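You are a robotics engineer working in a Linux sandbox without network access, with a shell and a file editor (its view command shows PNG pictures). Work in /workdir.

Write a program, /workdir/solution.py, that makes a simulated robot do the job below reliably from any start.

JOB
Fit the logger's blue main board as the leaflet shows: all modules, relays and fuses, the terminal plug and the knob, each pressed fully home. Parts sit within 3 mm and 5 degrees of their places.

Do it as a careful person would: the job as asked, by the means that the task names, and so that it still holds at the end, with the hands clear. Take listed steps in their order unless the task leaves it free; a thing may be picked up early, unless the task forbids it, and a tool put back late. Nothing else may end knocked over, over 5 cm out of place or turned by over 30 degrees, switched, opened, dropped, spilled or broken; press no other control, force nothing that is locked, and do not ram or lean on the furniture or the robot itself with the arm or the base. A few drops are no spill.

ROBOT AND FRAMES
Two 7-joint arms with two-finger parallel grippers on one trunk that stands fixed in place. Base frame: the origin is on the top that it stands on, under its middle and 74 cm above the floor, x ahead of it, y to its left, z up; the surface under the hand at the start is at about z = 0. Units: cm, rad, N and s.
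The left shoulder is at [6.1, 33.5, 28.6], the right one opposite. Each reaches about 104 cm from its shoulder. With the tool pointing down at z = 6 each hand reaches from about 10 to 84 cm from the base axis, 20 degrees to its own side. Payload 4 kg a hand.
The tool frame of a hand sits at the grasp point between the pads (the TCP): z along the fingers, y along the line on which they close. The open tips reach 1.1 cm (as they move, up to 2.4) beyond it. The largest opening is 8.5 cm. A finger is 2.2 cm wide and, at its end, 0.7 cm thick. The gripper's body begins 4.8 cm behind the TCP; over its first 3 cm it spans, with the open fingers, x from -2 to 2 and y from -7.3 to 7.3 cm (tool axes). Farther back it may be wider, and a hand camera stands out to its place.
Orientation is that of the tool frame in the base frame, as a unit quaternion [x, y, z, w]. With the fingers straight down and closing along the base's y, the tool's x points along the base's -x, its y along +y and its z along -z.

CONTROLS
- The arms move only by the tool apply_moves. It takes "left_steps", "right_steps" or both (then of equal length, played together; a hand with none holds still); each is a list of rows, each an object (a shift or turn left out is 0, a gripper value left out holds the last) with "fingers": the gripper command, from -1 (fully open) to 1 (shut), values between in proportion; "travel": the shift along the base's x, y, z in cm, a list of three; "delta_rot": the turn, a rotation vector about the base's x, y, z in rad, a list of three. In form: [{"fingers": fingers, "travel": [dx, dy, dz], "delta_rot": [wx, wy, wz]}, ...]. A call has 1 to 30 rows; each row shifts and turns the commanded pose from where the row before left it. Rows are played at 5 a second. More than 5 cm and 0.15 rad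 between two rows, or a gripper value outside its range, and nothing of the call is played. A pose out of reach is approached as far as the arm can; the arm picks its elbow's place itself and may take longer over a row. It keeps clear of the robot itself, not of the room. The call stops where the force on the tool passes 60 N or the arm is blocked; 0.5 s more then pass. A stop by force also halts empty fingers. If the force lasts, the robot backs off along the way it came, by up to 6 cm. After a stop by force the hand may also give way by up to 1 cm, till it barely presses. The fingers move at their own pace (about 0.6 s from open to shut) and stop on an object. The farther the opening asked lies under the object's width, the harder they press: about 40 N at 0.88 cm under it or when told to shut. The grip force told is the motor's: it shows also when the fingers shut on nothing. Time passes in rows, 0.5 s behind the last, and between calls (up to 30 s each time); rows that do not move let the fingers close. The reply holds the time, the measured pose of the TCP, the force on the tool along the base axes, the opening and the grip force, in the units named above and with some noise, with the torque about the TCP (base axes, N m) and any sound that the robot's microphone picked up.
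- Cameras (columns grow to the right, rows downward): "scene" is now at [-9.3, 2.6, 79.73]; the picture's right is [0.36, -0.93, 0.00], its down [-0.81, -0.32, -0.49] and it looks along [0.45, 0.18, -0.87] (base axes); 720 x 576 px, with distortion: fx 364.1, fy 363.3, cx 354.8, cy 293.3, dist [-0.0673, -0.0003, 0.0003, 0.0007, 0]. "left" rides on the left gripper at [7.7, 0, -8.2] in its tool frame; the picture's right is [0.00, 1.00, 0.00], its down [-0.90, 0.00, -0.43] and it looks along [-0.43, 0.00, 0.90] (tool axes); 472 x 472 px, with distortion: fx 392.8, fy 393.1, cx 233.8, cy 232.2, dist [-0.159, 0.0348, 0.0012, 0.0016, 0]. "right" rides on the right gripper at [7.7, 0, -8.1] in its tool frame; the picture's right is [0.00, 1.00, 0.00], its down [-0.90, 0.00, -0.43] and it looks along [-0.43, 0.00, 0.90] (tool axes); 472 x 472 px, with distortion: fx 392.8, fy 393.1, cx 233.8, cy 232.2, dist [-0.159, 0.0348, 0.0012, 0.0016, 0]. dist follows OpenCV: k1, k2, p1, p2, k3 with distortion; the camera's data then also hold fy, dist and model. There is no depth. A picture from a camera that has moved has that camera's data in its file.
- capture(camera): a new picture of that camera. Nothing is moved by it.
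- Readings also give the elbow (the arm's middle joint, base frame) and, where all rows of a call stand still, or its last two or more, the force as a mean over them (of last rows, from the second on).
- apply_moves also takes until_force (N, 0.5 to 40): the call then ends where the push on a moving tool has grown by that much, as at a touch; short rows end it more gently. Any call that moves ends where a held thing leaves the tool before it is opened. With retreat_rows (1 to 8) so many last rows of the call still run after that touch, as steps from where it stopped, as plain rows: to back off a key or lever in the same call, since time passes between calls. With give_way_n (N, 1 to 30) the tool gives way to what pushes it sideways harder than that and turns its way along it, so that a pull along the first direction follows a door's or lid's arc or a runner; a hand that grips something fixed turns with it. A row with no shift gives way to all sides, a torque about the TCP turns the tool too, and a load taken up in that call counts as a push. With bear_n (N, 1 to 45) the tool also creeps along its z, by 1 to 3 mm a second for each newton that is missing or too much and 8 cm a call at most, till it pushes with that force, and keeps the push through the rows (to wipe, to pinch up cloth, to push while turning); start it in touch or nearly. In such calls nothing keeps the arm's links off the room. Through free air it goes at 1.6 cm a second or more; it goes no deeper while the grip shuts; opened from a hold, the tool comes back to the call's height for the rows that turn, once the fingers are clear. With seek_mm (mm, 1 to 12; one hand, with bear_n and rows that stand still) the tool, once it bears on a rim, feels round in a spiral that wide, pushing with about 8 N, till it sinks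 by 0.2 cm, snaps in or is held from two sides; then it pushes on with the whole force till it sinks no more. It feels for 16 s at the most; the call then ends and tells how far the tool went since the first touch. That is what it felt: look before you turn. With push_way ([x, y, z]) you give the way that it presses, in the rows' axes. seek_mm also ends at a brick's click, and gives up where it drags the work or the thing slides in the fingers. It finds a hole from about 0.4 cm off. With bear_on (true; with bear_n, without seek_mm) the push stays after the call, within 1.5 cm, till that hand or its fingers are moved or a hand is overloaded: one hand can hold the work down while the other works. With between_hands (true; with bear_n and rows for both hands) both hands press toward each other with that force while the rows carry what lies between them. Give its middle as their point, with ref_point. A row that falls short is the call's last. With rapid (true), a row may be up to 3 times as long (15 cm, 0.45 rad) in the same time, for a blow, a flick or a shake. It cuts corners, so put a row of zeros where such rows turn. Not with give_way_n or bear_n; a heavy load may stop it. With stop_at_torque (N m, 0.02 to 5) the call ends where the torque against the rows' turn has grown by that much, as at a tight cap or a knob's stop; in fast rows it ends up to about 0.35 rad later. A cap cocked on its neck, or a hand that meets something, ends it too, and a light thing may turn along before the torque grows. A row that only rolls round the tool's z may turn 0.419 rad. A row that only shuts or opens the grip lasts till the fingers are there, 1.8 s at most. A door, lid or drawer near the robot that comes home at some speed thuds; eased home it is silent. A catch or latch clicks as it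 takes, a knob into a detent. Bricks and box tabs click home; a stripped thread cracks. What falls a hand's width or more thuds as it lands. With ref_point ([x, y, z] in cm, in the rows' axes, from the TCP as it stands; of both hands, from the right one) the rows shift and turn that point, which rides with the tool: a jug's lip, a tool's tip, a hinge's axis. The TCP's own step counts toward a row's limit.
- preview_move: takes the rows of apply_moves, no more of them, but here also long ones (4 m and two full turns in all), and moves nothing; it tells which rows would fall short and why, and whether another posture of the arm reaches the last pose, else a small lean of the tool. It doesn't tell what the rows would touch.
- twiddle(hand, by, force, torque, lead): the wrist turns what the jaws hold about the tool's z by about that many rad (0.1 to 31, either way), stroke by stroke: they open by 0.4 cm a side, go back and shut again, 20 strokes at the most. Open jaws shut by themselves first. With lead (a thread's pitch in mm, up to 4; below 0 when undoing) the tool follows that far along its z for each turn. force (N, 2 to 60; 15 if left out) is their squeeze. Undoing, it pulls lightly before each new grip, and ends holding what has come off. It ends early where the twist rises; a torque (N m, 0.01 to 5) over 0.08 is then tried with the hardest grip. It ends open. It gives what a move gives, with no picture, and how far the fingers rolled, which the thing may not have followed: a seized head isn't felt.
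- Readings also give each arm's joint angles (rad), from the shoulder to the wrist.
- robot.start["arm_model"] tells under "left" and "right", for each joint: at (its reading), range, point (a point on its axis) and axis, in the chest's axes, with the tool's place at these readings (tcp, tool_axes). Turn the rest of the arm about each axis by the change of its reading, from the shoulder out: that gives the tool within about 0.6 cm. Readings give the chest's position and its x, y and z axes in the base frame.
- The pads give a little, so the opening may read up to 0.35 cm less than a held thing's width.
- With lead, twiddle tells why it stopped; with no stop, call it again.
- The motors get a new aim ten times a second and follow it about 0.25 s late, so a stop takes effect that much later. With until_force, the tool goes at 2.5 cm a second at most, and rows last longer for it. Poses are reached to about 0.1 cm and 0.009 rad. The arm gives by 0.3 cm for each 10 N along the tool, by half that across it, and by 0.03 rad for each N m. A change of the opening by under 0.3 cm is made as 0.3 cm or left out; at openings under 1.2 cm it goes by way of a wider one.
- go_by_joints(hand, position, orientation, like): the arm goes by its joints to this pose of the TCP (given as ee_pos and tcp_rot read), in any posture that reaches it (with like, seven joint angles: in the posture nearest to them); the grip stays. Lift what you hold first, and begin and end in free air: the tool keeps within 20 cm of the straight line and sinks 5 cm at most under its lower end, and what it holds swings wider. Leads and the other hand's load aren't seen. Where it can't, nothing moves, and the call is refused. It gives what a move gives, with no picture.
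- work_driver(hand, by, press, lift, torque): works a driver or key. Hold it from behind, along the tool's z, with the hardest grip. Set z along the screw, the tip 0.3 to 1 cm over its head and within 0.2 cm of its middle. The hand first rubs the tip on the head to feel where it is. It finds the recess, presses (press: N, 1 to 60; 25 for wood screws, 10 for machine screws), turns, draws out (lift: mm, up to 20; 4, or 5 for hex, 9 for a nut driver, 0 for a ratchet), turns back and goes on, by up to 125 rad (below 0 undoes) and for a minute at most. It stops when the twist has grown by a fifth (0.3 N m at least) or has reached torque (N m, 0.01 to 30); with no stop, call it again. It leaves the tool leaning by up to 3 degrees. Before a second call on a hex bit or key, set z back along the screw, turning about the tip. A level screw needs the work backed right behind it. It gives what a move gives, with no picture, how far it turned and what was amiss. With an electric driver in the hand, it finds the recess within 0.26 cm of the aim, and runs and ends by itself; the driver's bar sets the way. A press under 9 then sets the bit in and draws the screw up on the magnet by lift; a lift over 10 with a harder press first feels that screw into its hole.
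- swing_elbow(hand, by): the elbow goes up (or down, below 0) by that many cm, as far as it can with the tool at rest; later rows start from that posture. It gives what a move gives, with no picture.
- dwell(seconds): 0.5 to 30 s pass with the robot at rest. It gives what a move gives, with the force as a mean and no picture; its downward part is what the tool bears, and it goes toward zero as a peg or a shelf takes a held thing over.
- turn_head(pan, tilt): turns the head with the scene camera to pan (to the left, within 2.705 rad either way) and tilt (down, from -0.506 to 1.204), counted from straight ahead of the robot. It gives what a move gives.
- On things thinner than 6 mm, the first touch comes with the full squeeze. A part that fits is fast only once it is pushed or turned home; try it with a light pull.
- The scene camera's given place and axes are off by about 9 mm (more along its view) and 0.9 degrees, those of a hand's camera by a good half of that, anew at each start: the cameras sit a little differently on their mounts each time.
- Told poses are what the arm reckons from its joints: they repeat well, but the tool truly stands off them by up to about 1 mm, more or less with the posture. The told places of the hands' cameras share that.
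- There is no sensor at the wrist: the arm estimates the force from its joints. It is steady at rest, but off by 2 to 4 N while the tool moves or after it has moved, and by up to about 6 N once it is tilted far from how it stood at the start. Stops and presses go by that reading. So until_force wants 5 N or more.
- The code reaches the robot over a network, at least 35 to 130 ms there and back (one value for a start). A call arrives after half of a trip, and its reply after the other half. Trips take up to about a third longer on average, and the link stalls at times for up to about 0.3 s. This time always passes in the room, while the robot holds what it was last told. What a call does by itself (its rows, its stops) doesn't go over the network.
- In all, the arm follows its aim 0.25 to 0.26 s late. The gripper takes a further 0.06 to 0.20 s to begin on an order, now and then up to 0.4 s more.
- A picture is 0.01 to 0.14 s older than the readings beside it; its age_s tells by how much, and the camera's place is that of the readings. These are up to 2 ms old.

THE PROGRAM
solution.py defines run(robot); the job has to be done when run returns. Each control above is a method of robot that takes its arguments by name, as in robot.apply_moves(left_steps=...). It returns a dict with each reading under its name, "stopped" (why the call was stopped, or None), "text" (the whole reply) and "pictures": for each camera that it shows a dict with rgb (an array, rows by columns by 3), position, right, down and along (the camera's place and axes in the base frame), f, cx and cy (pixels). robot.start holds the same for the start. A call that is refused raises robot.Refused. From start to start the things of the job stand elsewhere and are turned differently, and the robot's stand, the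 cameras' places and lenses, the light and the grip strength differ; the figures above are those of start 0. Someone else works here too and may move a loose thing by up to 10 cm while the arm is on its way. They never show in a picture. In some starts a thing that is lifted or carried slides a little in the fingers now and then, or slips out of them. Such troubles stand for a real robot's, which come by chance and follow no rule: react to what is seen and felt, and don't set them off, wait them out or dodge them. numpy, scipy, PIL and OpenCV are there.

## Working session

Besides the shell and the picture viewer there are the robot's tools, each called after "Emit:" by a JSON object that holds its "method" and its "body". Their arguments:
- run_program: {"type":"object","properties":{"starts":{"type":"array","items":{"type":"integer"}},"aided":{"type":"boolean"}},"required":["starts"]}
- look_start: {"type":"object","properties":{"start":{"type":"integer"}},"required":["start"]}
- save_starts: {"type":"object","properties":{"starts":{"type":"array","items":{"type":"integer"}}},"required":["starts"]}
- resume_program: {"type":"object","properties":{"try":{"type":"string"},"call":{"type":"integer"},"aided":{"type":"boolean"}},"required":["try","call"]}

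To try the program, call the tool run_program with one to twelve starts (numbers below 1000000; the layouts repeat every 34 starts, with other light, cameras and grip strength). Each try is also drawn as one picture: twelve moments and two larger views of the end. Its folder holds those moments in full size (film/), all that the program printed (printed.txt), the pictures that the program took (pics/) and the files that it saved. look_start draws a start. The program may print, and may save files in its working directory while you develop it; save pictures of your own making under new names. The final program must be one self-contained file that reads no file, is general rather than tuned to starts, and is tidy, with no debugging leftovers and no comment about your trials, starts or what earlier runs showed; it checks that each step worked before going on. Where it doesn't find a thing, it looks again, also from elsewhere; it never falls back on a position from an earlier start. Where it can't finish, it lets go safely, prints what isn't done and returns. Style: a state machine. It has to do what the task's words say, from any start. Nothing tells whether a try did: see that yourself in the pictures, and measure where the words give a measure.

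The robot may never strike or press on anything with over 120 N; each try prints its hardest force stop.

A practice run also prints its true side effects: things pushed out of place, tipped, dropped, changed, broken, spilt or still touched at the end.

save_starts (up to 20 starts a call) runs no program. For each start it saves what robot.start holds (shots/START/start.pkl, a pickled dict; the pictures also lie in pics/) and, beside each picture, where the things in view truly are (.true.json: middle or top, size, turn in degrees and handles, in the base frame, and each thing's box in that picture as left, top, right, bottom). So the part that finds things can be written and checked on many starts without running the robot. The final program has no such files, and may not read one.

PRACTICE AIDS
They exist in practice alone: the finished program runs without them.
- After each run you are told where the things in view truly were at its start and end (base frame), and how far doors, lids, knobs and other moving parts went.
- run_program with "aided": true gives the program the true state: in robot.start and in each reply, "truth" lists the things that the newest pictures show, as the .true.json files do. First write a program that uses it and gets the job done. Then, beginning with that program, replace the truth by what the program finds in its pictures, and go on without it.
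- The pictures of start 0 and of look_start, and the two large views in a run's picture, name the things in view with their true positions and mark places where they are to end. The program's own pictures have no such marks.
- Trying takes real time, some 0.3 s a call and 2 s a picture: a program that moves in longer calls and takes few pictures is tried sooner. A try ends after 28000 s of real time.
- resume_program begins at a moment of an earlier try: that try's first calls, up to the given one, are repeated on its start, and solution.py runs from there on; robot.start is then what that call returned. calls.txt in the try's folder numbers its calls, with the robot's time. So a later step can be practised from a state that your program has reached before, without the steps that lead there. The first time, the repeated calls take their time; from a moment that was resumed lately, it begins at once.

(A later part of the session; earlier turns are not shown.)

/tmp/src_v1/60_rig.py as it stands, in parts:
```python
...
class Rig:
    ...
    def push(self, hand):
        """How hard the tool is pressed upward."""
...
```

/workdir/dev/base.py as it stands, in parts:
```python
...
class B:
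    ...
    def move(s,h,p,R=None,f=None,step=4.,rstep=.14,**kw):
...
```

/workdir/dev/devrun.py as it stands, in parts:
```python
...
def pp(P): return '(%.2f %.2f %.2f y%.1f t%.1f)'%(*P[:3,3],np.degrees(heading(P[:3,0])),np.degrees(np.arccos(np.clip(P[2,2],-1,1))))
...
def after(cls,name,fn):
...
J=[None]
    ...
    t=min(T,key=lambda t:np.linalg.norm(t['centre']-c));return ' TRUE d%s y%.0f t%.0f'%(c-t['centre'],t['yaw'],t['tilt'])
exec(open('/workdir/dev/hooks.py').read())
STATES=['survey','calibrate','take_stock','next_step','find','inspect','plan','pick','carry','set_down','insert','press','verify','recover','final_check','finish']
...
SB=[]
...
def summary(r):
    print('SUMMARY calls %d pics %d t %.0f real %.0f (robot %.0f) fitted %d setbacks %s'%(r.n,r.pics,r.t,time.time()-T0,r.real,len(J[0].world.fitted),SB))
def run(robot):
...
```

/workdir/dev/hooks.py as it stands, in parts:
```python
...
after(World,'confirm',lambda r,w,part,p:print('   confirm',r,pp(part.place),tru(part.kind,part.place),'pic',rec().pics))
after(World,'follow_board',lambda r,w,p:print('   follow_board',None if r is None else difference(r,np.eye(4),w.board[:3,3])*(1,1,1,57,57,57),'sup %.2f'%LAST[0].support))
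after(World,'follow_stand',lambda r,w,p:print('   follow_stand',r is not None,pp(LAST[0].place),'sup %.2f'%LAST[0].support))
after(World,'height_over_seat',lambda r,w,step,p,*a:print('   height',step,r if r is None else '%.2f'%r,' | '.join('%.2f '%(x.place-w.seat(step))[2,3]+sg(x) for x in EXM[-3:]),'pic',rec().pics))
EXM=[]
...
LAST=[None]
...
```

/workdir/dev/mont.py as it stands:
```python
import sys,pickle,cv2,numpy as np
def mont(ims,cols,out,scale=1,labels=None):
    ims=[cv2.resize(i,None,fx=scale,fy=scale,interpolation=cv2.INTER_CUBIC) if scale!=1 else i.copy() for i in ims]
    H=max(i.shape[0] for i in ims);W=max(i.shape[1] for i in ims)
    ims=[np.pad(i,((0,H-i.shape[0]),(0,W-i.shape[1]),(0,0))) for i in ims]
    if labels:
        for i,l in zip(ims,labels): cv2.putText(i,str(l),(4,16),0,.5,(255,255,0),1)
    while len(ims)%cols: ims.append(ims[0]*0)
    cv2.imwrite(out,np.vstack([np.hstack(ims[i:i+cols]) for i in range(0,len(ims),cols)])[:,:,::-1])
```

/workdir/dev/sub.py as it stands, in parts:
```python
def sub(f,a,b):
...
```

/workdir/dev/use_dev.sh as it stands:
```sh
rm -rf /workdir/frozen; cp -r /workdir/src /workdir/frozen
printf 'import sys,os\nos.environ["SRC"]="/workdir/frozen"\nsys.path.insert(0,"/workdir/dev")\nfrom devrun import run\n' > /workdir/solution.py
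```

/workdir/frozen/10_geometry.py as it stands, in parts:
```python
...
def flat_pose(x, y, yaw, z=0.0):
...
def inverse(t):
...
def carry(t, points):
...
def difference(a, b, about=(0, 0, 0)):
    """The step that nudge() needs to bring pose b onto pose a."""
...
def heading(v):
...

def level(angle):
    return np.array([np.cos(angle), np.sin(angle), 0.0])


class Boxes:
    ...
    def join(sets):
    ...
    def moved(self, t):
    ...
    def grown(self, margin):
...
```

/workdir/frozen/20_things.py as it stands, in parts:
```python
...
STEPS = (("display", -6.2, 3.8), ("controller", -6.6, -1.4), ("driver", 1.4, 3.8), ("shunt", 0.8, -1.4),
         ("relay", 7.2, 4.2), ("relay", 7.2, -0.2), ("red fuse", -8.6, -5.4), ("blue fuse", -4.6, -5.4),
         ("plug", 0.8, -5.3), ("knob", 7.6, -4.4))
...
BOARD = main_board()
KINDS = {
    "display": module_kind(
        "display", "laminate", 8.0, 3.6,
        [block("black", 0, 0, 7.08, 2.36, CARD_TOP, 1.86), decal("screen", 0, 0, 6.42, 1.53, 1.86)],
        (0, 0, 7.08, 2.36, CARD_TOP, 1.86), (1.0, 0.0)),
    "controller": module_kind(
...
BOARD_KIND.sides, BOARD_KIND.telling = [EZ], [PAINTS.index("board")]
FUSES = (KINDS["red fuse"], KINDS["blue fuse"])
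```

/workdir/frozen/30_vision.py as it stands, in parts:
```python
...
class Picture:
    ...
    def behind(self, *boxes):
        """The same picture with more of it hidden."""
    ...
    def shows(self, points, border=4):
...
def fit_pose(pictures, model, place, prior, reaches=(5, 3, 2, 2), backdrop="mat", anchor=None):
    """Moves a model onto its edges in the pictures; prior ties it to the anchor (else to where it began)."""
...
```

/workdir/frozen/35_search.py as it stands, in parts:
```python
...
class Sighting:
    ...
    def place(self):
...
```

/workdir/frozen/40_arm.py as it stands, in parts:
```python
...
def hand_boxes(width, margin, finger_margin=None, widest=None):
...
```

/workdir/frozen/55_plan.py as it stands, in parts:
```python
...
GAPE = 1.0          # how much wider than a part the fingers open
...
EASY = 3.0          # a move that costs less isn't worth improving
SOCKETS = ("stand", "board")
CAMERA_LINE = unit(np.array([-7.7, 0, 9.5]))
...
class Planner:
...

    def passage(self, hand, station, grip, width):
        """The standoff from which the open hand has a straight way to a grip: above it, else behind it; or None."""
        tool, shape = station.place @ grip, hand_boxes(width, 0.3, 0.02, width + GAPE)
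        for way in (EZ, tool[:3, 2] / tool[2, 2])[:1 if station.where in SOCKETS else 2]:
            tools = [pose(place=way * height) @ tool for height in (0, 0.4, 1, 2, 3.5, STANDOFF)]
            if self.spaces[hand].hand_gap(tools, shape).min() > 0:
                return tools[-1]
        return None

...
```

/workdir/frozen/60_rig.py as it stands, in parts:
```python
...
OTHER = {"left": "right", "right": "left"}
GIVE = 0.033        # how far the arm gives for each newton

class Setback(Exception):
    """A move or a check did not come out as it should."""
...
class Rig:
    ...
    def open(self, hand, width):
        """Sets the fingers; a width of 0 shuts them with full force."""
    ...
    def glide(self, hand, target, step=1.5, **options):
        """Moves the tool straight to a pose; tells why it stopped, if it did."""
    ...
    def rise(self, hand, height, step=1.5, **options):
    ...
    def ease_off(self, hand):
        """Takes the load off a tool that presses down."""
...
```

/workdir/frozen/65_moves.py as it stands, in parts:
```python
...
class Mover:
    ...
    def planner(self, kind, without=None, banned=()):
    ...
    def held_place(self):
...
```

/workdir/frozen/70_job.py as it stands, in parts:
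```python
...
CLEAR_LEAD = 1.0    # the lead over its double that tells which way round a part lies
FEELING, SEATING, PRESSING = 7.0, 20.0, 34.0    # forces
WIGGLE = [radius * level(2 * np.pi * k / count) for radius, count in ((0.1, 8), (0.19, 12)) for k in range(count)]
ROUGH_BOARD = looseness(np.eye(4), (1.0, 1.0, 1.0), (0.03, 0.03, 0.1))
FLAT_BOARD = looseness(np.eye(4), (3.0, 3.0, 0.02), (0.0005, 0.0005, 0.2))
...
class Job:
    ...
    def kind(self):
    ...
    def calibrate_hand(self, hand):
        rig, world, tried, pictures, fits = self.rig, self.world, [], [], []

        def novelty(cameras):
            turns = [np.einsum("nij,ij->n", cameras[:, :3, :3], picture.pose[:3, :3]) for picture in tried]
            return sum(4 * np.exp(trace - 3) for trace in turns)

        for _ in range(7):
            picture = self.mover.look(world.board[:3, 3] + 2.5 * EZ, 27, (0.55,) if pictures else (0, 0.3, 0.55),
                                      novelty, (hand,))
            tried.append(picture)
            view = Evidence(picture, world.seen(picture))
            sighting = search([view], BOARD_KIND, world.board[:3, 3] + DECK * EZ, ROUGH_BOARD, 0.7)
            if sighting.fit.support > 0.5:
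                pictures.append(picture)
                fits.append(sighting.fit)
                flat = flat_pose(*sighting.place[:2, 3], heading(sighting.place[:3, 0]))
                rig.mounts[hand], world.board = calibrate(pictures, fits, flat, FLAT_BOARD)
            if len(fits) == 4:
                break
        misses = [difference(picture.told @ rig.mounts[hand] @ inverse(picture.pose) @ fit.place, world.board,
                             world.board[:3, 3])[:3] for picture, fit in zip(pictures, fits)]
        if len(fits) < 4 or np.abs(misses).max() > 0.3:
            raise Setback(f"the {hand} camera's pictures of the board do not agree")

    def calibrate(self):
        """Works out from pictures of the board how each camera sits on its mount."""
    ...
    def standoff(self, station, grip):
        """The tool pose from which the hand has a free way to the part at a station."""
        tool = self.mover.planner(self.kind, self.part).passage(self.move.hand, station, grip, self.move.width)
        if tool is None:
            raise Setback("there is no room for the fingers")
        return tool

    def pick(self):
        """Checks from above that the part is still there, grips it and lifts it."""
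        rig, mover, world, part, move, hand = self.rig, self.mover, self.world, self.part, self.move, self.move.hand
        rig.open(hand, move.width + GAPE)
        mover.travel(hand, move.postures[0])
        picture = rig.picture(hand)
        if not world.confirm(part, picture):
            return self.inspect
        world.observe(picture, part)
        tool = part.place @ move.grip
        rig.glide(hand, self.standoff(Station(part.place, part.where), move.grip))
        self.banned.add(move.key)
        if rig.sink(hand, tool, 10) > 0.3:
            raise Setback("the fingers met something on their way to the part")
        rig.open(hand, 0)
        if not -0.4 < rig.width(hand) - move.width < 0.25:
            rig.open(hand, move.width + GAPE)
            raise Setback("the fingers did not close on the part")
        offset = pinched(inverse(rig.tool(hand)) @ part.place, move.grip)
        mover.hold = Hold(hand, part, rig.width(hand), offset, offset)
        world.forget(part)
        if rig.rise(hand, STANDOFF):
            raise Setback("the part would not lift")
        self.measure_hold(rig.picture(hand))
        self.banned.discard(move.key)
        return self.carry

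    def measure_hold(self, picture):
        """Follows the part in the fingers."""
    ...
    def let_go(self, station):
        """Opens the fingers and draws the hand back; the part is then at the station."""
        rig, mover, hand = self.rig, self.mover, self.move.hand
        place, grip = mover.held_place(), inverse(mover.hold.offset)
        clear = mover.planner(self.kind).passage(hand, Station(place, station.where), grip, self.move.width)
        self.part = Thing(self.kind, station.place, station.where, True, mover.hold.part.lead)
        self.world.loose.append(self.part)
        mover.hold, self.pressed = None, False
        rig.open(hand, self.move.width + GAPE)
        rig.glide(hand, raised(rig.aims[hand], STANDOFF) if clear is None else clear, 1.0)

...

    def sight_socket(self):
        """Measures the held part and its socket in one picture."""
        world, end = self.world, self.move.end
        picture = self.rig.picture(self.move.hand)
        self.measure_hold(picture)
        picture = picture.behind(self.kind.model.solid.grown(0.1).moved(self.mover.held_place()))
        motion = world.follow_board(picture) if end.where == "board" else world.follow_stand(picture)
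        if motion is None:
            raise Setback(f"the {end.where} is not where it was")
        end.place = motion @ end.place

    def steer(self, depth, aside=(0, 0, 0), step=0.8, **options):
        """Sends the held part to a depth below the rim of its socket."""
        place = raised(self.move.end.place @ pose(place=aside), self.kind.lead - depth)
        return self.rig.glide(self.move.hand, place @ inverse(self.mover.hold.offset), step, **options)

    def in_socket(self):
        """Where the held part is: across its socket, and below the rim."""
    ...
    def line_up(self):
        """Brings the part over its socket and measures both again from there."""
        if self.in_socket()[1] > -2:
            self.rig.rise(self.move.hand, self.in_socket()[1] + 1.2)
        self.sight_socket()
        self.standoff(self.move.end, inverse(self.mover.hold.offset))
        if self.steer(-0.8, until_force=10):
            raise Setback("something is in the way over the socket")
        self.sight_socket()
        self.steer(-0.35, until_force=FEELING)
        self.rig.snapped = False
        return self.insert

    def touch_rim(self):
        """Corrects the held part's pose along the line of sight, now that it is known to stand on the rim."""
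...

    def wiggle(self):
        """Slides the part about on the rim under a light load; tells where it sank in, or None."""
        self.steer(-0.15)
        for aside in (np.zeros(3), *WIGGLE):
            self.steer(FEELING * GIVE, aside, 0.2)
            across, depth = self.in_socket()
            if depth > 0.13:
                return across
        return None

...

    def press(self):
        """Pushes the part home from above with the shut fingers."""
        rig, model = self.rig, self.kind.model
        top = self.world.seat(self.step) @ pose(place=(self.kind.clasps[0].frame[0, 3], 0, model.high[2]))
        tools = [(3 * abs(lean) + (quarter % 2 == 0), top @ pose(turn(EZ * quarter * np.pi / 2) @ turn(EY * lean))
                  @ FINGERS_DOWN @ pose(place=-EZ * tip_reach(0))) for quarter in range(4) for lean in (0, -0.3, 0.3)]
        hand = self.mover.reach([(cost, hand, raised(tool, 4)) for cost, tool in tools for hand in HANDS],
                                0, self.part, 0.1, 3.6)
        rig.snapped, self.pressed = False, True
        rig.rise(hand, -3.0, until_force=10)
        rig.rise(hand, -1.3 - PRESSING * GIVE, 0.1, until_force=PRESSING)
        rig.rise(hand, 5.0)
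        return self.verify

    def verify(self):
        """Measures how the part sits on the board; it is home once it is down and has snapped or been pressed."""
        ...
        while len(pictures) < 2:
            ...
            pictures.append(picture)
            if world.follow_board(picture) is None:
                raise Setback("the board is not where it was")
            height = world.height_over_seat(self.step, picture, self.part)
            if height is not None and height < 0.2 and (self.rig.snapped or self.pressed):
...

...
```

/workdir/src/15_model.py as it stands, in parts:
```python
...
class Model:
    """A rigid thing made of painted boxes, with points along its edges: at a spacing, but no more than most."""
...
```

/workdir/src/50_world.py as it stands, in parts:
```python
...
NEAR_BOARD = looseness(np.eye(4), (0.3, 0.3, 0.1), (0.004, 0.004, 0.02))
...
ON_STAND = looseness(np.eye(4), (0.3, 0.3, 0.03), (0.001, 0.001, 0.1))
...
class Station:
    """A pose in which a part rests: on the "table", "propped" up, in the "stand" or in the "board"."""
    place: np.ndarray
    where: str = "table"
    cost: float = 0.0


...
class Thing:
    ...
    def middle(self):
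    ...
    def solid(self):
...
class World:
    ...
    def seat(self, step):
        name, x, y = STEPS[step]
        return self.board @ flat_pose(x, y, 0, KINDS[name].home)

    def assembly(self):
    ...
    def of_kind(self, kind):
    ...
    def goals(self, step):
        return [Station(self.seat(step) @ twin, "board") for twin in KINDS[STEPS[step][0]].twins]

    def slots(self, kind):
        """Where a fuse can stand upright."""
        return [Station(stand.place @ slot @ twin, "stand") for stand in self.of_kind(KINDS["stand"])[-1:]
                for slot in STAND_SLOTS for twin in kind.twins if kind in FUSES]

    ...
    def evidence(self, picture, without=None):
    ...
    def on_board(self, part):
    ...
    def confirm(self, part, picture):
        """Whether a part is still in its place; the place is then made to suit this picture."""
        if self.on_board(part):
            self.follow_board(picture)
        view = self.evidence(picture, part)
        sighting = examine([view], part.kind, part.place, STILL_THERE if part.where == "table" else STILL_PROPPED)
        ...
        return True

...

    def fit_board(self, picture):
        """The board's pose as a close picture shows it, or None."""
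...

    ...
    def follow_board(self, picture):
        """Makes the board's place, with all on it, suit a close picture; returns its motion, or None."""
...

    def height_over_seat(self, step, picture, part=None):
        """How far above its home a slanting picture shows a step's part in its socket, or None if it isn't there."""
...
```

```bash
cd /workdir; export OMP_NUM_THREADS=1 OPENBLAS_NUM_THREADS=1; python3 - <<'E'
import sys,re;sys.path.insert(0,'dev')
from sub import sub
def cut(f,a,b,new):
    s=open(f).read();i=s.index(a);j=s.index(b,i);open(f,'w').write(s[:i]+new+s[j:])
W='src/50_world.py';Jb='src/70_job.py'
sub('src/20_things.py','''FUSES = (KINDS["red fuse"], KINDS["blue fuse"])
''','''FUSES = (KINDS["red fuse"], KINDS["blue fuse"])
SEATS = [flat_pose(x, y, 0, KINDS[name].home) for name, x, y in STEPS]


@lru_cache(None)
def assembled(steps):
    """The board with the parts of these steps on it; its long edges, which cast shadows, count for little."""
    parts = [(paint, boxes.moved(SEATS[step])) for step in steps for paint, boxes in KINDS[STEPS[step][0]].model.pieces]
    return Model(BOARD.pieces + parts, 0.14, 8)
''')
sub(W,'''    """A pose in which a part rests: on the "table", "propped" up, in the "stand" or in the "board"."""
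    place: np.ndarray
    where: str = "table"
    cost: float = 0.0
''','''    """A pose in which a part rests: on the "table", "propped" up, or at a socket of the "stand" or the "board"."""
    place: np.ndarray
    where: str = "table"
    cost: float = 0.0
    socket: np.ndarray = None
''')
sub(W,'''        name, x, y = STEPS[step]
        return self.board @ flat_pose(x, y, 0, KINDS[name].home)
''','''        return self.board @ SEATS[step]
''')
sub(W,'''[Station(self.seat(step) @ twin, "board") for twin in KINDS[STEPS[step][0]].twins]''','''[Station(self.seat(step) @ twin, "board", 0, SEATS[step] @ twin) for twin in KINDS[STEPS[step][0]].twins]''')
sub(W,'''[Station(stand.place @ slot @ twin, "stand") for''','''[Station(stand.place @ slot @ twin, "stand", 0, slot @ twin) for''')
sub(W,'''        if self.on_board(part):
            self.follow_board(picture)
        view = self.evidence(picture, part)''','''        view = self.evidence(picture, part)''')
cut(W,'    def fit_board(','    def height_over_seat','''    def sight_board(self, picture):
        """The board's pose as a close picture shows it, or None; a board that has shifted is followed."""
        picture = picture.behind(*(thing.solid.grown(0.1) for thing in self.loose))
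        model = assembled(frozenset(self.fitted))
        fit = fit_pose([picture], model, self.board, NEAR_BOARD, (7, 4, 3, 2))
        if fit.support < 0.5:
            fit = max((fit_pose([picture], model, self.board @ flat_pose(x, y, 0), NEAR_BOARD, (10, 7, 4, 3, 2))
                       for x in (-0.6, 0, 0.6) for y in (-0.6, 0, 0.6)), key=lambda fit: fit.support)
        if fit.support < 0.42 or fit.count < 50:
            return None
        if np.abs(carry(fit.place, BOARD.low) - carry(self.board, BOARD.low))[:2].max() > 0.25:
            self.board = flattened(fit.place)
        return fit.place

    def sight_stand(self, picture):
        """The same for the fuse stand."""
        for stand in self.of_kind(KINDS["stand"])[-1:]:
            fit = fit_pose([picture], stand.kind.model, stand.place, ON_STAND, (7, 4, 3, 2))
            if fit.support > 0.45:
                stand.place = flattened(fit.place)
                return fit.place
        return None

    def register(self, picture):
        """Makes a close picture's camera suit the board's place; tells whether the board shows there."""
        shown = self.sight_board(picture)
        if shown is not None:
            picture.pose = self.board @ inverse(shown) @ picture.pose
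        return shown is not None

''')
sub('src/10_geometry.py','''def level(angle):''','''def flattened(t):
    return flat_pose(*t[:2, 3], heading(t[:3, 0]))


def level(angle):''')
sub(Jb,'''                flat = flat_pose(*sighting.place[:2, 3], heading(sighting.place[:3, 0]))
                rig.mounts[hand], world.board = calibrate(pictures, fits, flat, FLAT_BOARD)''','''                rig.mounts[hand], world.board = calibrate(pictures, fits, flattened(sighting.place), FLAT_BOARD)''')
sub('src/55_plan.py','''    def passage(self, hand, station, grip, width):
        """The standoff from which the open hand has a straight way to a grip: above it, else behind it; or None."""
        tool, shape = station.place @ grip, hand_boxes(width, 0.3, 0.02, width + GAPE)
''','''    def passage(self, hand, station, grip, width, slack=0.0):
        """The standoff from which the open hand has a straight way to a grip: above it, else behind it; or None."""
        tool, shape = station.place @ grip, hand_boxes(width, 0.3 - slack, 0.02 - slack, width + GAPE)
''')
sub('src/55_plan.py','''SOCKETS = (''','''SLACK = 0.2         # by so much a measured place may eat into the room that was planned round the hand
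SOCKETS = (''')
sub(Jb,'''        tool = self.mover.planner(self.kind, self.part).passage(self.move.hand, station, grip, self.move.width)
''','''        tool = self.mover.planner(self.kind, self.part).passage(self.move.hand, station, grip, self.move.width, SLACK)
''')
sub(Jb,'''        rig.glide(hand, self.standoff(Station(part.place, part.where), move.grip))
        self.banned.add(move.key)
''','''        self.banned.add(move.key)
        rig.glide(hand, self.standoff(Station(part.place, part.where), move.grip))
''')
sub(Jb,'Station(place, station.where), grip, self.move.width)','Station(place, station.where), grip, self.move.width, SLACK)')
cut(Jb,'    def sight_socket','    def steer','''    def sight_socket(self):
        """Measures the held part and its socket in one picture; tells whether the socket shows."""
        world, end = self.world, self.move.end
        picture = self.rig.picture(self.move.hand)
        self.measure_hold(picture)
        picture = picture.behind(self.kind.model.solid.grown(0.1).moved(self.mover.held_place()))
        shown = world.sight_board(picture) if end.where == "board" else world.sight_stand(picture)
        if shown is not None:
            end.place = shown @ end.socket
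        return shown is not None

''')
sub(Jb,'''        self.sight_socket()
        self.standoff(self.move.end,''','''        if not self.sight_socket():
            raise Setback(f"the {self.move.end.where} is not where it was")
        self.standoff(self.move.end,''')
cut(Jb,'    def wiggle','    def press','''    def push(self, aside):
        """Pushes the held part down at a spot of its socket; tells whether it has gone in."""
        rig, lead = self.rig, self.kind.lead
        for force in (FEELING,) if self.move.end.where == "stand" else (SEATING, 1.4 * SEATING):
            self.steer(lead + force * GIVE, aside, 0.1, until_force=force)
            if rig.snapped:
                return True
            if self.in_socket()[1] > 0.3 * lead:
                self.measure_hold(rig.picture(self.move.hand))
            aside, depth = self.in_socket()
            if depth < 0.3 * lead or np.linalg.norm(aside) > 0.35:
                return False
        return True

    def insert(self):
        """Pushes the part into its socket; after a miss it lines up anew and also tries the spots round the middle."""
        end, again = self.move.end, self.misses % 2
        for index, aside in enumerate(SPOTS if again else SPOTS[:1]):
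            if index:
                self.rig.rise(self.move.hand, self.in_socket()[1] + 0.3)
                self.steer(-0.3, aside)
            if self.push(aside):
                self.rig.ease_off(self.move.hand)
                self.let_go(end)
                return self.inspect if end.where == "stand" else self.verify
            if not index and abs(self.in_socket()[1]) < 0.4:
                self.touch_rim()
        self.misses += 1
        if not again:
            return self.line_up
        self.banned.add(self.move.key)
        self.mover.hold.part.lead = -CLEAR_LEAD * (self.misses % 4 == 0)
        raise Setback("the part does not go into its socket")

''')
sub(Jb,'''WIGGLE = [radius * level(2 * np.pi * k / count) for radius, count in ((0.1, 8), (0.19, 12)) for k in range(count)]
''','''SPOTS = [np.zeros(3), *(0.22 * level(k * np.pi / 3) for k in (0, 3, 1, 4, 2, 5))]     # round a socket's middle
''')
sub(Jb,'''            if world.follow_board(picture) is None:
                raise Setback("the board is not where it was")
''','''            if not world.register(picture):
                continue
''')
sub(Jb,'''            world.follow_board(picture)
''','''            world.register(picture)
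''')
sub('src/60_rig.py','GIVE = 0.033 ','GIVE = 0.05  ')
H='dev/hooks.py'
cut(H,"after(World,'follow_board'","after(World,'height_over","""after(World,'sight_board',lambda r,w,p:print('   sight_board',None if r is None else difference(inverse(w.board)@r,np.eye(4))*(1,1,1,57,57,57),'sup %.2f n %d'%(LAST[0].support,LAST[0].count)))
after(World,'sight_stand',lambda r,w,p:print('   sight_stand',r is not None,pp(LAST[0].place),'sup %.2f'%LAST[0].support))
""")
sub('dev/devrun.py',"len(J[0].world.fitted),SB))","len(J[0].world.fitted),' '.join('%s:%s:%s;'%(a,b,c[-22:]) for a,b,c in SB[:14])))")
E
grep -n "GIVE" src/*; grep -n "on_board" src/*
```

```text
src/60_rig.py:5:GIVE = 0.05         # how far the arm gives for each newton
src/70_job.py:358:            self.steer(lead + force * GIVE, aside, 0.1, until_force=force)
src/70_job.py:398:        rig.rise(hand, -1.3 - PRESSING * GIVE, 0.1, until_force=PRESSING)
src/50_world.py:172:    def on_board(self, part):
src/70_job.py:199:            if world.on_board(part):
```

```bash
cd /workdir; sh dev/use_dev.sh; cat > dev/check.py <<'E'
"""check.py RUN: setbacks and the last lines of each start of a run"""
import sys,glob,re
for d in sorted(glob.glob('/workdir/runs/%03d_*'%int(sys.argv[1]))):
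    L=open(d+'/printed.txt').read().split('\n');print(d)
    for l in L:
        if 'SETBACK' in l or 'Error' in l or 'fitted' in l[:12] or l.startswith('All') or 'could not' in l: print('  ',l.strip()[:150])
    print('   rims',sum('rim'==l.strip() for l in L),'presses',sum(l.startswith('[press') for l in L),'set_downs',sum(l.startswith('[set_down') for l in L),[l[:70] for l in L if l.startswith('SUMM')])
E
```

```text
(no output)
```

Emit:
{"method": "run_program", "body": {"starts": [0,1,2], "aided": true}}

```text
start 0: the program ran to its end; ended at 1235 s after 660 calls; force stops 0; side effects: none; picture: runs/017_start0/film.png
truly, at the start (base frame, cm): blue main board middle [40.9, 26.6, 2.1], turned -145.0 degrees; display module middle [41.2, 56.6, 0.9], turned 70.0 degrees; controller module middle [37.1, 46.5, 0.9], turned -58.0 degrees; red driver module middle [31.3, 4.8, 1.4], turned 144.0 degrees; purple shunt module middle [6.7, 23.6, 1.0], turned 62.0 degrees; orange relay middle [28.9, 38.0, 1.1], turned -173.0 degrees; orange relay middle [18.2, 17.8, 1.1], turned 158.0 degrees; red blade fuse middle [63.8, 32.3, 0.2], turned -11.0 degrees; blue blade fuse middle [50.7, 40.8, 0.2], turned 107.0 degrees; green terminal plug middle [23.5, 20.7, 0.8], turned 40.0 degrees; silver knob middle [18.3, 29.8, 0.9], turned -160.0 degrees; logger leaflet middle [51.6, 1.3, 13.3], turned -137.0 degrees; fuse stand middle [59.4, 48.8, 0.6], turned -135.0 degrees
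truly, at the end (base frame, cm): blue main board middle [40.9, 26.6, 2.1], turned -145.0 degrees; display module middle [48.2, 27.0, 3.0], turned -145.0 degrees; controller module middle [45.6, 31.5, 2.9], turned -145.0 degrees; red driver module middle [42.0, 22.7, 3.4], turned -145.0 degrees; purple shunt module middle [39.5, 27.3, 3.1], turned -145.0 degrees; orange relay middle [37.4, 19.0, 4.1], turned -145.0 degrees; orange relay middle [34.9, 22.7, 4.0], turned -145.0 degrees; red blade fuse middle [45.0, 35.9, 3.2], turned 33.0 degrees; blue blade fuse middle [42.5, 32.6, 2.2], turned -146.0 degrees; green terminal plug middle [23.5, 20.7, 0.8], turned 40.0 degrees; silver knob middle [18.3, 29.8, 0.9], turned -160.0 degrees
 part does not go into its socket
[recover] step 7 #640 pic 620 t 1210 real 700 (robot 500)
  !! SETBACK in recover step 7 #642: there is no place to lay the part down
[recover] step 7 #642 pic 642 t 1212 real 703 (robot 502)
  !! SETBACK in recover step 7 #643: there is no place to lay the part down
[recover] step 7 #643 pic 643 t 1212 real 704 (robot 503)
  !! SETBACK in recover step 7 #644: there is no place to lay the part down
[recover] step 7 #644 pic 644 t 1212 real 705 (robot 504)
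  !! SETBACK in recover step 7 #645: there is no place to lay the part down
[recover] step 7 #645 pic 645 t 1212 real 707 (robot 505)
  !! SETBACK in recover step 7 #646: there is no place to lay the part down
[recover] step 7 #646 pic 646 t 1212 real 708 (robot 505)
  !! SETBACK in recover step 7 #647: there is no place to lay the part down
[recover] step 7 #647 pic 647 t 1212 real 709 (robot 506)
  !! SETBACK in recover step 7 #648: there is no place to lay the part down
[recover] step 7 #648 pic 648 t 1212 real 711 (robot 507)
  !! SETBACK in recover step 7 #649: there is no place to lay the part down
[recover] step 7 #649 pic 649 t 1212 real 712 (robot 508)
  !! SETBACK in recover step 7 #650: there is no place to lay the part down
[recover] step 7 #650 pic 650 t 1212 real 713 (robot 509)
  !! SETBACK in recover step 7 #651: there is no place to lay the part down
[recover] step 7 #651 pic 651 t 1212 real 715 (robot 509)
  !! SETBACK in recover step 7 #652: there is no place to lay the part down
[recover] step 7 #652 pic 652 t 1212 real 716 (robot 510)
  !! SETBACK in recover step 7 #653: there is no place to lay the part down
[recover] step 7 #653 pic 653 t 1212 real 717 (robot 511)
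  !! SETBACK in recover step 7 #654: there is no place to lay the part down
[finish] step 7 #654 pic 654 t 1212 real 719 (robot 512)
     #655 apply_moves STOP stopped in row 12 (left hand): FORCE
Not fitted: blue fuse, plug, knob (there is no place to lay the part down).
SUMMARY calls 660 pics 654 t 1235 real 725 (robot 518) fitted 7 setbacks 6:inspect:it can't be made out; 6:inspect:it can't be made out; 6:inspect:it can't be made out; 6:inspect:it can't be made out; 6:inspect:it can't be made out; 6:inspect:it can't be made out; 6:inspect:it can't be made out; 6:inspect:it can't be made out; 6:inspect:it can't be made out; 7:verify:the part is not home; 7:insert:not go into its socket; 7:recover:e to lay the part down; 7:recover:e to lay the part down; 7:recover:e to lay the part down;

start 1: the program ran to its end; ended at 1043 s after 536 calls; force stops 0; side effects: none; picture: runs/017_start1/film.png
truly, at the start (base frame, cm): blue main board middle [25.8, 3.4, 2.1], turned 93.0 degrees; display module middle [23.1, 33.9, 0.9], turned 8.0 degrees; controller module middle [11.8, 20.0, 0.9], turned -168.0 degrees; red driver module middle [33.1, -30.9, 1.4], turned -114.0 degrees; purple shunt module middle [27.2, -39.2, 1.0], turned 161.0 degrees; orange relay middle [23.5, -13.1, 1.1], turned 67.0 degrees; orange relay middle [22.0, -31.3, 1.1], turned 56.0 degrees; red blade fuse middle [48.8, 31.3, 0.2], turned 105.0 degrees; blue blade fuse middle [17.1, 27.5, 0.2], turned -79.0 degrees; green terminal plug middle [16.5, -24.6, 0.8], turned -82.0 degrees; silver knob middle [22.4, -19.4, 0.9], turned -155.0 degrees; logger leaflet middle [50.4, -16.9, 13.3], turned -89.0 degrees; fuse stand middle [27.5, 26.5, 0.6], turned -90.0 degrees
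truly, at the end (base frame, cm): blue main board middle [25.8, 3.4, 2.1], turned 93.0 degrees; display module middle [22.3, -3.0, 3.0], turned 93.0 degrees; controller module middle [27.5, -3.1, 2.9], turned 93.0 degrees; red driver module middle [21.9, 4.5, 3.4], turned 93.0 degrees; purple shunt module middle [27.1, 4.3, 3.1], turned 93.0 degrees; orange relay middle [25.5, 10.6, 4.0], turned 93.0 degrees; orange relay middle [21.1, 10.3, 4.0], turned 94.0 degrees; red blade fuse middle [29.4, 26.4, 1.5], turned -88.0 degrees; blue blade fuse middle [17.1, 27.5, 0.2], turned -79.0 degrees; green terminal plug middle [16.5, -24.6, 0.8], turned -82.0 degrees; silver knob middle [22.4, -19.4, 0.9], turned -155.0 degrees
art down
[recover] step 6 #515 pic 515 t 1016 real 613 (robot 396)
  !! SETBACK in recover step 6 #516: there is no place to lay the part down
[recover] step 6 #516 pic 516 t 1016 real 615 (robot 397)
  !! SETBACK in recover step 6 #517: there is no place to lay the part down
[recover] step 6 #517 pic 517 t 1016 real 616 (robot 398)
  !! SETBACK in recover step 6 #518: there is no place to lay the part down
[recover] step 6 #518 pic 518 t 1016 real 617 (robot 399)
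  !! SETBACK in recover step 6 #519: there is no place to lay the part down
[recover] step 6 #519 pic 519 t 1016 real 618 (robot 399)
  !! SETBACK in recover step 6 #520: there is no place to lay the part down
[recover] step 6 #520 pic 520 t 1016 real 620 (robot 400)
  !! SETBACK in recover step 6 #521: there is no place to lay the part down
[recover] step 6 #521 pic 521 t 1016 real 621 (robot 401)
  !! SETBACK in recover step 6 #522: there is no place to lay the part down
[recover] step 6 #522 pic 522 t 1016 real 622 (robot 402)
  !! SETBACK in recover step 6 #523: there is no place to lay the part down
[recover] step 6 #523 pic 523 t 1016 real 624 (robot 402)
  !! SETBACK in recover step 6 #524: there is no place to lay the part down
[recover] step 6 #524 pic 524 t 1016 real 625 (robot 403)
  !! SETBACK in recover step 6 #525: there is no place to lay the part down
[recover] step 6 #525 pic 525 t 1016 real 626 (robot 404)
  !! SETBACK in recover step 6 #526: there is no place to lay the part down
[recover] step 6 #526 pic 526 t 1016 real 628 (robot 405)
  !! SETBACK in recover step 6 #527: there is no place to lay the part down
[recover] step 6 #527 pic 527 t 1016 real 629 (robot 406)
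  !! SETBACK in recover step 6 #528: there is no place to lay the part down
[finish] step 6 #528 pic 528 t 1016 real 630 (robot 406)
     #530 apply_moves STOP stopped in row 5 (left hand): FORCE
Not fitted: red fuse, blue fuse, plug, knob (there is no place to lay the part down).
SUMMARY calls 536 pics 528 t 1042 real 637 (robot 413) fitted 6 setbacks 2:carry:ped out of the fingers; 2:pick: their way to the part; 2:insert:not go into its socket; 2:inspect:no longer where it was; 6:line_up:nd is not where it was; 6:recover:e to lay the part down; 6:recover:e to lay the part down; 6:recover:e to lay the part down; 6:recover:e to lay the part down; 6:recover:e to lay the part down; 6:recover:e to lay the part down; 6:recover:e to lay the part down; 6:recover:e to lay the part down; 6:recover:e to lay the part down;

start 2: the program ran to its end; ended at 1460 s after 778 calls; force stops 0; side effects: none; picture: runs/017_start2/film.png
truly, at the start (base frame, cm): blue main board middle [18.4, -9.7, 2.1], turned -91.0 degrees; display module middle [27.4, 20.1, 0.9], turned -21.0 degrees; controller module middle [11.4, 21.9, 0.9], turned -137.0 degrees; red driver module middle [31.3, 4.0, 1.4], turned -115.0 degrees; purple shunt module middle [46.4, -27.9, 1.0], turned -28.0 degrees; orange relay middle [36.0, -13.4, 1.1], turned -31.0 degrees; orange relay middle [17.1, -33.6, 1.1], turned 7.0 degrees; red blade fuse middle [17.3, 6.4, 0.2], turned 117.0 degrees; blue blade fuse middle [24.4, 8.9, 0.2], turned -45.0 degrees; silver knob middle [31.6, -30.1, 0.9], turned 145.0 degrees; logger leaflet middle [54.0, 6.7, 13.3], turned -88.0 degrees
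truly, at the end (base frame, cm): blue main board middle [18.3, -9.8, 2.1], turned -91.0 degrees; display module middle [22.3, -3.7, 3.0], turned -92.0 degrees; controller module middle [17.1, -3.1, 3.0], turned -92.0 degrees; red driver module middle [22.1, -11.3, 3.4], turned -92.0 degrees; purple shunt module middle [16.9, -10.5, 3.1], turned -92.0 degrees; orange relay middle [17.9, -17.0, 4.0], turned -91.0 degrees; orange relay middle [42.0, -33.8, 2.0], turned 180.0 degrees; red blade fuse middle [14.5, -1.0, 2.2], turned -92.0 degrees; blue blade fuse middle [24.4, 8.9, 0.2], turned -45.0 degrees; silver knob middle [31.6, -30.1, 0.9], turned 145.0 degrees
 t 1233 real 754 (robot 520)
[inspect] step 6 #669 pic 669 t 1247 real 763 (robot 525)
   measure red fuse (61.82 -15.29 -3.27 y113.6 t91.7) g0.0 q-1.00 s0.00 n2 sc-0.75 lead inf TRUE d[ 47.93 -13.56  -5.5 ] y-92 t88 pic 678
  !! SETBACK in inspect step 6 #678: it can't be made out
[recover] step 6 #678 pic 678 t 1272 real 773 (robot 532)
[find] step 6 #680 pic 680 t 1274 real 774 (robot 533)
[inspect] step 6 #705 pic 705 t 1321 real 792 (robot 549)
   sight_board [ 0.09 -0.02 -0.01 -0.18  0.11 -0.2 ] sup 0.71 n 693
   sight_board [ 0.05  0.02 -0.08 -0.22 -0.3  -0.05] sup 0.52 n 419
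   measure red fuse (22.92 -17.91 0.21 y-1.6 t1.3) g-4.9 q-1.05 s0.15 n37 sc-0.80 lead inf TRUE d[  8.44 -16.89  -1.04] y-92 t88 pic 711
  !! SETBACK in inspect step 6 #711: it can't be made out
[recover] step 6 #711 pic 711 t 1330 real 798 (robot 552)
   board None
[find] step 6 #713 pic 713 t 1333 real 799 (robot 554)
   - plug (12.96 -43.20 0.74 y139.6 t90.0) TRUE d[-0.    0.07 -0.06] y138 t90 pic 727
[inspect] step 6 #727 pic 727 t 1360 real 810 (robot 562)
   sight_board [ 0.1  -0.03  0.06  0.04  0.05 -0.18] sup 0.71 n 326
   sight_board [-0.11 -0.01 -0.01 -0.04 -0.21 -0.3 ] sup 0.57 n 449
   measure red fuse (19.86 -18.02 6.88 y111.6 t40.4) g-0.5 q-1.00 s0.21 n65 sc-0.75 lead inf TRUE d[  4.8  -16.76   5.41] y-92 t88 pic 737
  !! SETBACK in inspect step 6 #737: it can't be made out
[recover] step 6 #737 pic 737 t 1378 real 817 (robot 567)
[find] step 6 #739 pic 739 t 1381 real 819 (robot 568)
   + plug (12.87 -43.30 0.74 y138.6 t90.0) TRUE d[-0.08 -0.05 -0.06] y138 t90 pic 741
[inspect] step 6 #766 pic 766 t 1432 real 843 (robot 586)
   measure red fuse (60.29 -13.41 -4.64 y-26.5 t87.9) g0.0 q-1.00 s0.08 n30 sc-0.75 lead inf TRUE d[ 46.18 -11.54  -6.8 ] y-92 t88 pic 775
  !! SETBACK in inspect step 6 #775: it can't be made out
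[finish] step 6 #775 pic 775 t 1452 real 852 (robot 591)
Not fitted: red fuse, blue fuse, plug, knob (it can't be made out).
SUMMARY calls 778 pics 775 t 1460 real 854 (robot 594) fitted 6 setbacks 0:inspect:it can't be made out; 5:insert:not go into its socket; 5:set_down:hing is under the part; 5:set_down:hing is under the part; 5:set_down:hing is under the part; 5:set_down:hing is under the part; 5:inspect:no longer where it was; 6:verify:the part is not home; 6:verify:the part is not home; 6:plan:e is no way to take it; 6:verify:the part is not home; 6:inspect:it can't be made out; 6:inspect:it can't be made out; 6:inspect:it can't be made out;
```

```bash
cd /workdir; awk '/^\[next_step\] step 4/,/^\[find\] step 6/' runs/017_start2/printed.txt | cut -c1-175
```

```text
[next_step] step 4 #272 pic 272 t 560 real 350 (robot 218)
[find] step 5 #272 pic 272 t 560 real 350 (robot 218)
[inspect] step 5 #272 pic 272 t 560 real 350 (robot 218)
   measure relay (16.89 -31.69 1.13 y6.6 t90.9) g62.1 q0.89 s0.68 n297 sc0.78 lead 2.44 TRUE d[ 0.01 -0.02 -0.01] y7 t90 pic 281
   settle table (16.90 -31.70 1.09 y6.2 t90.0)  TRUE d[ 0.01 -0.02 -0.01] y7 t90
[plan] step 5 #281 pic 281 t 578 real 357 (robot 223)
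   plan right w2.78 60h>30l board (17.90 -16.88 2.01 y-91.2 t0.0) cost 5.7
[pick] step 5 #282 pic 282 t 578 real 358 (robot 224)
   confirm True (16.84 -31.65 1.10 y7.6 t90.0)  TRUE d[-0.    0.03  0.  ] y7 t90 pic 287
     #291 shut w 2.81 F [1.0, 1.0, 1.9]
   held [-0.12 -0.07  0.21 -0.01  0.03 -0.15] sup 0.79 n 122 pic 293
[carry] step 5 #293 pic 293 t 598 real 365 (robot 230)
[line_up] step 5 #296 pic 293 t 608 real 370 (robot 236)
   held [-0.05 -0.02 -0.05 -0.05 -0.82  0.05] sup 0.77 n 100 pic 297
   sight_board [-0.03 -0.02  0.07 -0.24  0.01 -0.31] sup 0.67 n 805
     #298 rel [-0.02 -0.03  1.5  -0.03  0.05  0.16] F [-0.7, -0.9, 1.5] w 2.81 10N
   held [ 0.19 -0.    0.13 -0.06 19.81  0.04] sup 0.77 n 79 pic 299
   sight_board [-0.04 -0.    0.05 -0.18 -0.02 -0.41] sup 0.61 n 490
     #300 rel [ 0.02 -0.    1.05  0.14 -0.06 -0.02] F [-0.4, -1.0, -0.1] w 2.81 7N
[insert] step 5 #300 pic 299 t 612 real 375 (robot 240)
     #301 apply_moves STOP stopped in row 12 (right hand): FORCE
     #301 rel [ 0.03  0.07  0.65 -0.22 -0.16  0.03] F [1.1, -1.1, 0.6] w 2.81 20N
   rim
[line_up] step 5 #301 pic 299 t 615 real 377 (robot 242)
     #302 rel [ 0.08  0.05  1.9  -0.22 -0.16  0.03] F [-1.7, -1.0, -0.5] w 2.81 
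   held [-0.45  0.   -0.07  0.07 -6.04 -0.09] sup 0.77 n 108 pic 303
   sight_board [-0.05 -0.04  0.1  -0.37  0.05 -0.37] sup 0.52 n 283
     #304 rel [ 0.04 -0.03  1.53  0.27  0.12  0.07] F [-0.7, -1.2, 0.2] w 2.81 10N
   held [-0.59  0.    0.54 -0.3  -0.07  0.12] sup 0.74 n 95 pic 305
   sight_board [-0.04 -0.04  0.08 -0.31  0.03 -0.4 ] sup 0.55 n 345
     #306 rel [ 0.06 -0.28  1.15 -0.47 -0.16  0.21] F [-3.3, -1.0, 2.9] w 2.81 7N
[insert] step 5 #306 pic 305 t 619 real 383 (robot 246)
     #307 apply_moves STOP stopped in row 11 (right hand): FORCE
     #307 rel [ 0.04 -0.34  0.86 -0.83 -0.23  0.36] F [-1.5, -3.4, 1.4] w 2.81 20N
   rim
     #308 rel [ 0.04 -0.59  1.   -0.83  0.11 -0.02] F [-3.6, -1.4, 1.3] w 2.81 
     #309 rel [ 0.11 -0.16  1.05 -0.22  0.26  0.04] F [-2.5, -1.4, 3.5] w 2.81 
     #310 apply_moves STOP stopped in row 9 (right hand): FORCE
     #310 rel [ 0.09 -0.17  1.08 -0.37  0.49  0.32] F [-1.4, -0.6, 4.1] w 2.81 20N
     #311 rel [ 0.12 -0.17  1.07 -0.22  0.11 -0.02] F [-2.3, 0.6, 4.7] w 2.81 
     #312 rel [-0.08 -0.22  1.06 -0.36 -0.25  0.  ] F [-2.6, -5.6, 4.8] w 2.81 
     #313 apply_moves STOP stopped in row 9 (right hand): FORCE
     #313 rel [-0.15 -0.14  0.99 -0.36 -0.23 -0.25] F [-1.3, -5.0, 2.4] w 2.81 20N
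     #314 rel [-0.15 -0.09  0.96  0.14 -0.11 -0.3 ] F [-3.8, -3.7, 1.5] w 2.81 
     #315 rel [-0.01  0.09  0.99  0.14  0.33 -0.11] F [-2.6, -0.1, 3.2] w 2.81 
     #316 apply_moves STOP stopped in row 13 (right hand): FORCE
     #316 rel [ 0.04 -0.03  0.6  -0.83  0.13  0.34] F [-2.5, 0.1, 1.6] w 2.81 20N
     #317 rel [ 0.11  0.22  0.78 -0.01  0.16  0.08] F [0.0, -0.7, -8.0] w 2.81 
     #318 rel [-0.02 -0.    0.85  0.25 -0.05  0.17] F [4.3, -4.1, -6.4] w 2.81 
     #319 apply_moves STOP stopped in row 13 (right hand): FORCE
     #319 rel [-0.08 -0.02  0.57  0.14  0.1   0.23] F [2.5, -3.1, 0.9] w 2.81 20N
     #320 rel [-0.07 -0.03  0.75  0.25 -0.01  0.27] F [3.7, -3.3, -7.4] w 2.81 
     #321 rel [-0.09  0.02  0.94 -0.22  0.05  0.13] F [0.1, -2.7, -4.3] w 2.81 
     #322 apply_moves STOP stopped in row 11 (right hand): FORCE
     #322 rel [-0.05  0.13  0.68 -0.37  0.09  0.23] F [-0.8, -2.6, 0.9] w 2.81 20N
     #323 rel [-0.03  0.18  0.77  0.14 -0.16  0.21] F [2.0, -2.8, -6.1] w 2.81 
     #324 rel [ 0.07 -0.05  0.88  0.14  0.05  0.13] F [3.5, -2.3, -6.0] w 2.81 
     #325 apply_moves STOP stopped in row 13 (right hand): FORCE
     #325 rel [ 0.08 -0.05  0.61  0.14  0.1   0.23] F [2.3, -1.6, 0.8] w 2.81 20N
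  !! SETBACK in insert step 5 #325: the part does not go into its socket
[recover] step 5 #325 pic 305 t 648 real 406 (robot 270)
     #326 heard pop
[carry] step 5 #327 pic 327 t 650 real 408 (robot 271)
[set_down] step 5 #330 pic 327 t 654 real 411 (robot 274)
   held [-0.04 -0.   -0.04  0.14  0.14 -0.13] sup 0.48 n 70 pic 331
     #332 rel [-0.01 -0.02  1.8   0.07  0.15  0.06] F [0.0, -0.9, 1.6] w 2.81 8N
     #333 apply_moves STOP stopped in row 6 (right hand): FORCE
     #333 rel [-0.04 -0.02  0.62  0.07  0.15  0.06] F [-0.5, -0.5, 3.5] w 2.81 8N
  !! SETBACK in set_down step 5 #333: something is under the part
[recover] step 5 #333 pic 331 t 659 real 414 (robot 277)
[carry] step 5 #335 pic 335 t 661 real 417 (robot 279)
[set_down] step 5 #336 pic 335 t 663 real 418 (robot 280)
   held [-0.02 -0.   -0.02  0.16  0.23 -0.15] sup 0.48 n 70 pic 337
     #338 rel [ 0.01 -0.06  1.81 -0.07 -0.06  0.07] F [1.6, 0.0, 2.1] w 2.81 8N
     #339 rel [-0.02 -0.1   0.57 -0.25  0.06 -0.06] F [-0.9, -0.1, 8.8] w 2.81 8N
     #340 rel [ 0.01 -0.06  0.55 -0.25  0.06 -0.06] F [0.5, 0.6, 3.0] w 2.81 
  !! SETBACK in set_down step 5 #340: something is under the part
[recover] step 5 #340 pic 337 t 668 real 422 (robot 283)
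[carry] step 5 #342 pic 342 t 670 real 424 (robot 285)
[set_down] step 5 #343 pic 342 t 672 real 425 (robot 285)
   held [-0.03 -0.   -0.03  0.16  0.31 -0.16] sup 0.48 n 70 pic 344
     #345 rel [ 0.01 -0.02  1.68 -0.13  0.02  0.04] F [-0.4, -0.3, 2.4] w 2.81 8N
     #346 rel [ 0.   -0.06  0.52 -0.02  0.06 -0.06] F [-1.0, 1.0, 8.6] w 2.81 8N
     #347 rel [ 0.02  0.04  0.52 -0.1  -0.01 -0.03] F [-0.1, 0.6, 3.1] w 2.81 
  !! SETBACK in set_down step 5 #347: something is under the part
[recover] step 5 #347 pic 344 t 677 real 429 (robot 289)
[carry] step 5 #349 pic 349 t 679 real 431 (robot 291)
[set_down] step 5 #350 pic 349 t 680 real 431 (robot 291)
   held [-0.04 -0.   -0.05  0.2   0.22 -0.2 ] sup 0.48 n 70 pic 351
     #352 rel [-0.   -0.01  1.85 -0.18  0.05 -0.03] F [-0.5, 0.8, 2.8] w 2.81 8N
     #353 rel [ 0.03 -0.04  0.53 -0.21  0.08  0.04] F [0.9, 0.5, 6.7] w 2.81 8N
     #354 rel [ 0.01 -0.03  0.53 -0.11  0.12 -0.06] F [1.5, 0.2, 3.8] w 2.81 
  !! SETBACK in set_down step 5 #354: something is under the part
[recover] step 5 #354 pic 351 t 686 real 435 (robot 294)
[carry] step 5 #356 pic 356 t 688 real 437 (robot 296)
[set_down] step 5 #357 pic 356 t 689 real 437 (robot 296)
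   held [-0.04 -0.   -0.04  0.22  0.23 -0.22] sup 0.48 n 70 pic 358
     #359 rel [-0.    0.01  1.85 -0.17  0.07 -0.03] F [-0.6, -0.4, 1.5] w 2.81 8N
     #360 rel [-0.04 -0.07  0.51 -0.07  0.12 -0.14] F [0.3, 1.6, 6.9] w 2.81 8N
     #361 rel [-0.01  0.01  0.5  -0.17  0.07 -0.03] F [0.8, 1.9, 2.7] w 2.81 
[inspect] step 5 #363 pic 358 t 696 real 442 (robot 300)
   + relay (41.85 -37.65 0.00 y-179.5 t0.0) TRUE d[-0.15  0.05 -0.06] y180 t0 pic 367
   + relay (41.87 -33.74 0.00 y179.7 t0.0) TRUE d[-0.13  0.06 -0.06] y180 t0 pic 367
   - relay (42.00 -33.00 0.00 y180.0 t0.0) TRUE d[ 0.    0.8  -0.06] y180 t0 pic 367
  !! SETBACK in inspect step 5 #367: it is no longer where it was
[recover] step 5 #367 pic 367 t 702 real 446 (robot 302)
[find] step 5 #368 pic 368 t 702 real 447 (robot 303)
[inspect] step 5 #368 pic 368 t 702 real 447 (robot 303)
   measure relay (41.88 -37.79 0.03 y-178.8 t2.0) g49.7 q0.79 s0.59 n273 sc0.69 lead 5.78 TRUE d[-0.14 -0.03 -0.04] y180 t0 pic 373
   settle table (41.87 -37.67 -0.00 y179.8 t0.0)  TRUE d[-0.13  0.03 -0.06] y180 t0
[plan] step 5 #373 pic 373 t 711 real 452 (robot 306)
   plan right w2.78 15h>15h board (17.90 -16.88 2.01 y-91.2 t0.0) cost 2.7
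[pick] step 5 #374 pic 374 t 711 real 455 (robot 307)
   confirm True (41.84 -37.67 -0.01 y180.0 t0.0)  TRUE d[-0.16  0.03 -0.08] y180 t0 pic 378
     #382 shut w 2.81 F [0.1, -0.5, 2.5]
   held [ 0.12 -0.01 -0.12  0.01  0.07 -0.1 ] sup 0.85 n 95 pic 384
[carry] step 5 #384 pic 384 t 727 real 460 (robot 312)
[line_up] step 5 #385 pic 384 t 729 real 461 (robot 313)
   held [ 0.16 -0.03 -0.14 -0.01  0.34 -0.06] sup 0.89 n 100 pic 386
   sight_board [ 0.1  -0.09 -0.   -0.36 -0.08 -0.24] sup 0.81 n 728
     #387 rel [-0.02 -0.03  1.53 -0.14  0.18  0.33] F [1.1, 0.2, 2.1] w 2.81 10N
   held [ 0.17 -0.03 -0.18 -0.07  0.49 -0.03] sup 0.89 n 98 pic 388
   sight_board [ 0.08 -0.05  0.03 -0.15 -0.02 -0.21] sup 0.73 n 345
     #389 rel [ 0.04 -0.09  1.04 -0.17 -0.04  0.29] F [-1.3, -0.6, 1.3] w 2.81 7N
[insert] step 5 #389 pic 388 t 733 real 464 (robot 315)
     #390 apply_moves STOP stopped in row 16 (right hand): FORCE
     #390 heard snap
     #390 rel [ 0.07 -0.09  0.21 -0.17  0.07  0.27] F [0.5, -1.3, 3.1] w 2.81 20N
[verify] step 5 #392 pic 388 t 740 real 467 (robot 319)
   sight_board [ 0.18  0.05 -0.02 -0.14 -0.42 -0.43] sup 0.56 n 603
   height 5 -0.02 -0.02 g28.8 q0.52 s0.68 n193 sc0.60 | -0.01 g28.7 q0.51 s0.68 n193 sc0.60 | 0.55 g20.5 q0.18 s0.27 n78 sc0.22 pic 396
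[next_step] step 5 #396 pic 396 t 746 real 470 (robot 320)
[find] step 6 #396 pic 396 t 746 real 470 (robot 320)
```

```bash
cd /workdir; python3 dev/pics.py 17_2 "[293,297,299,303,305,331,337,367]" 0.9 4
```

```text
(no output)
```

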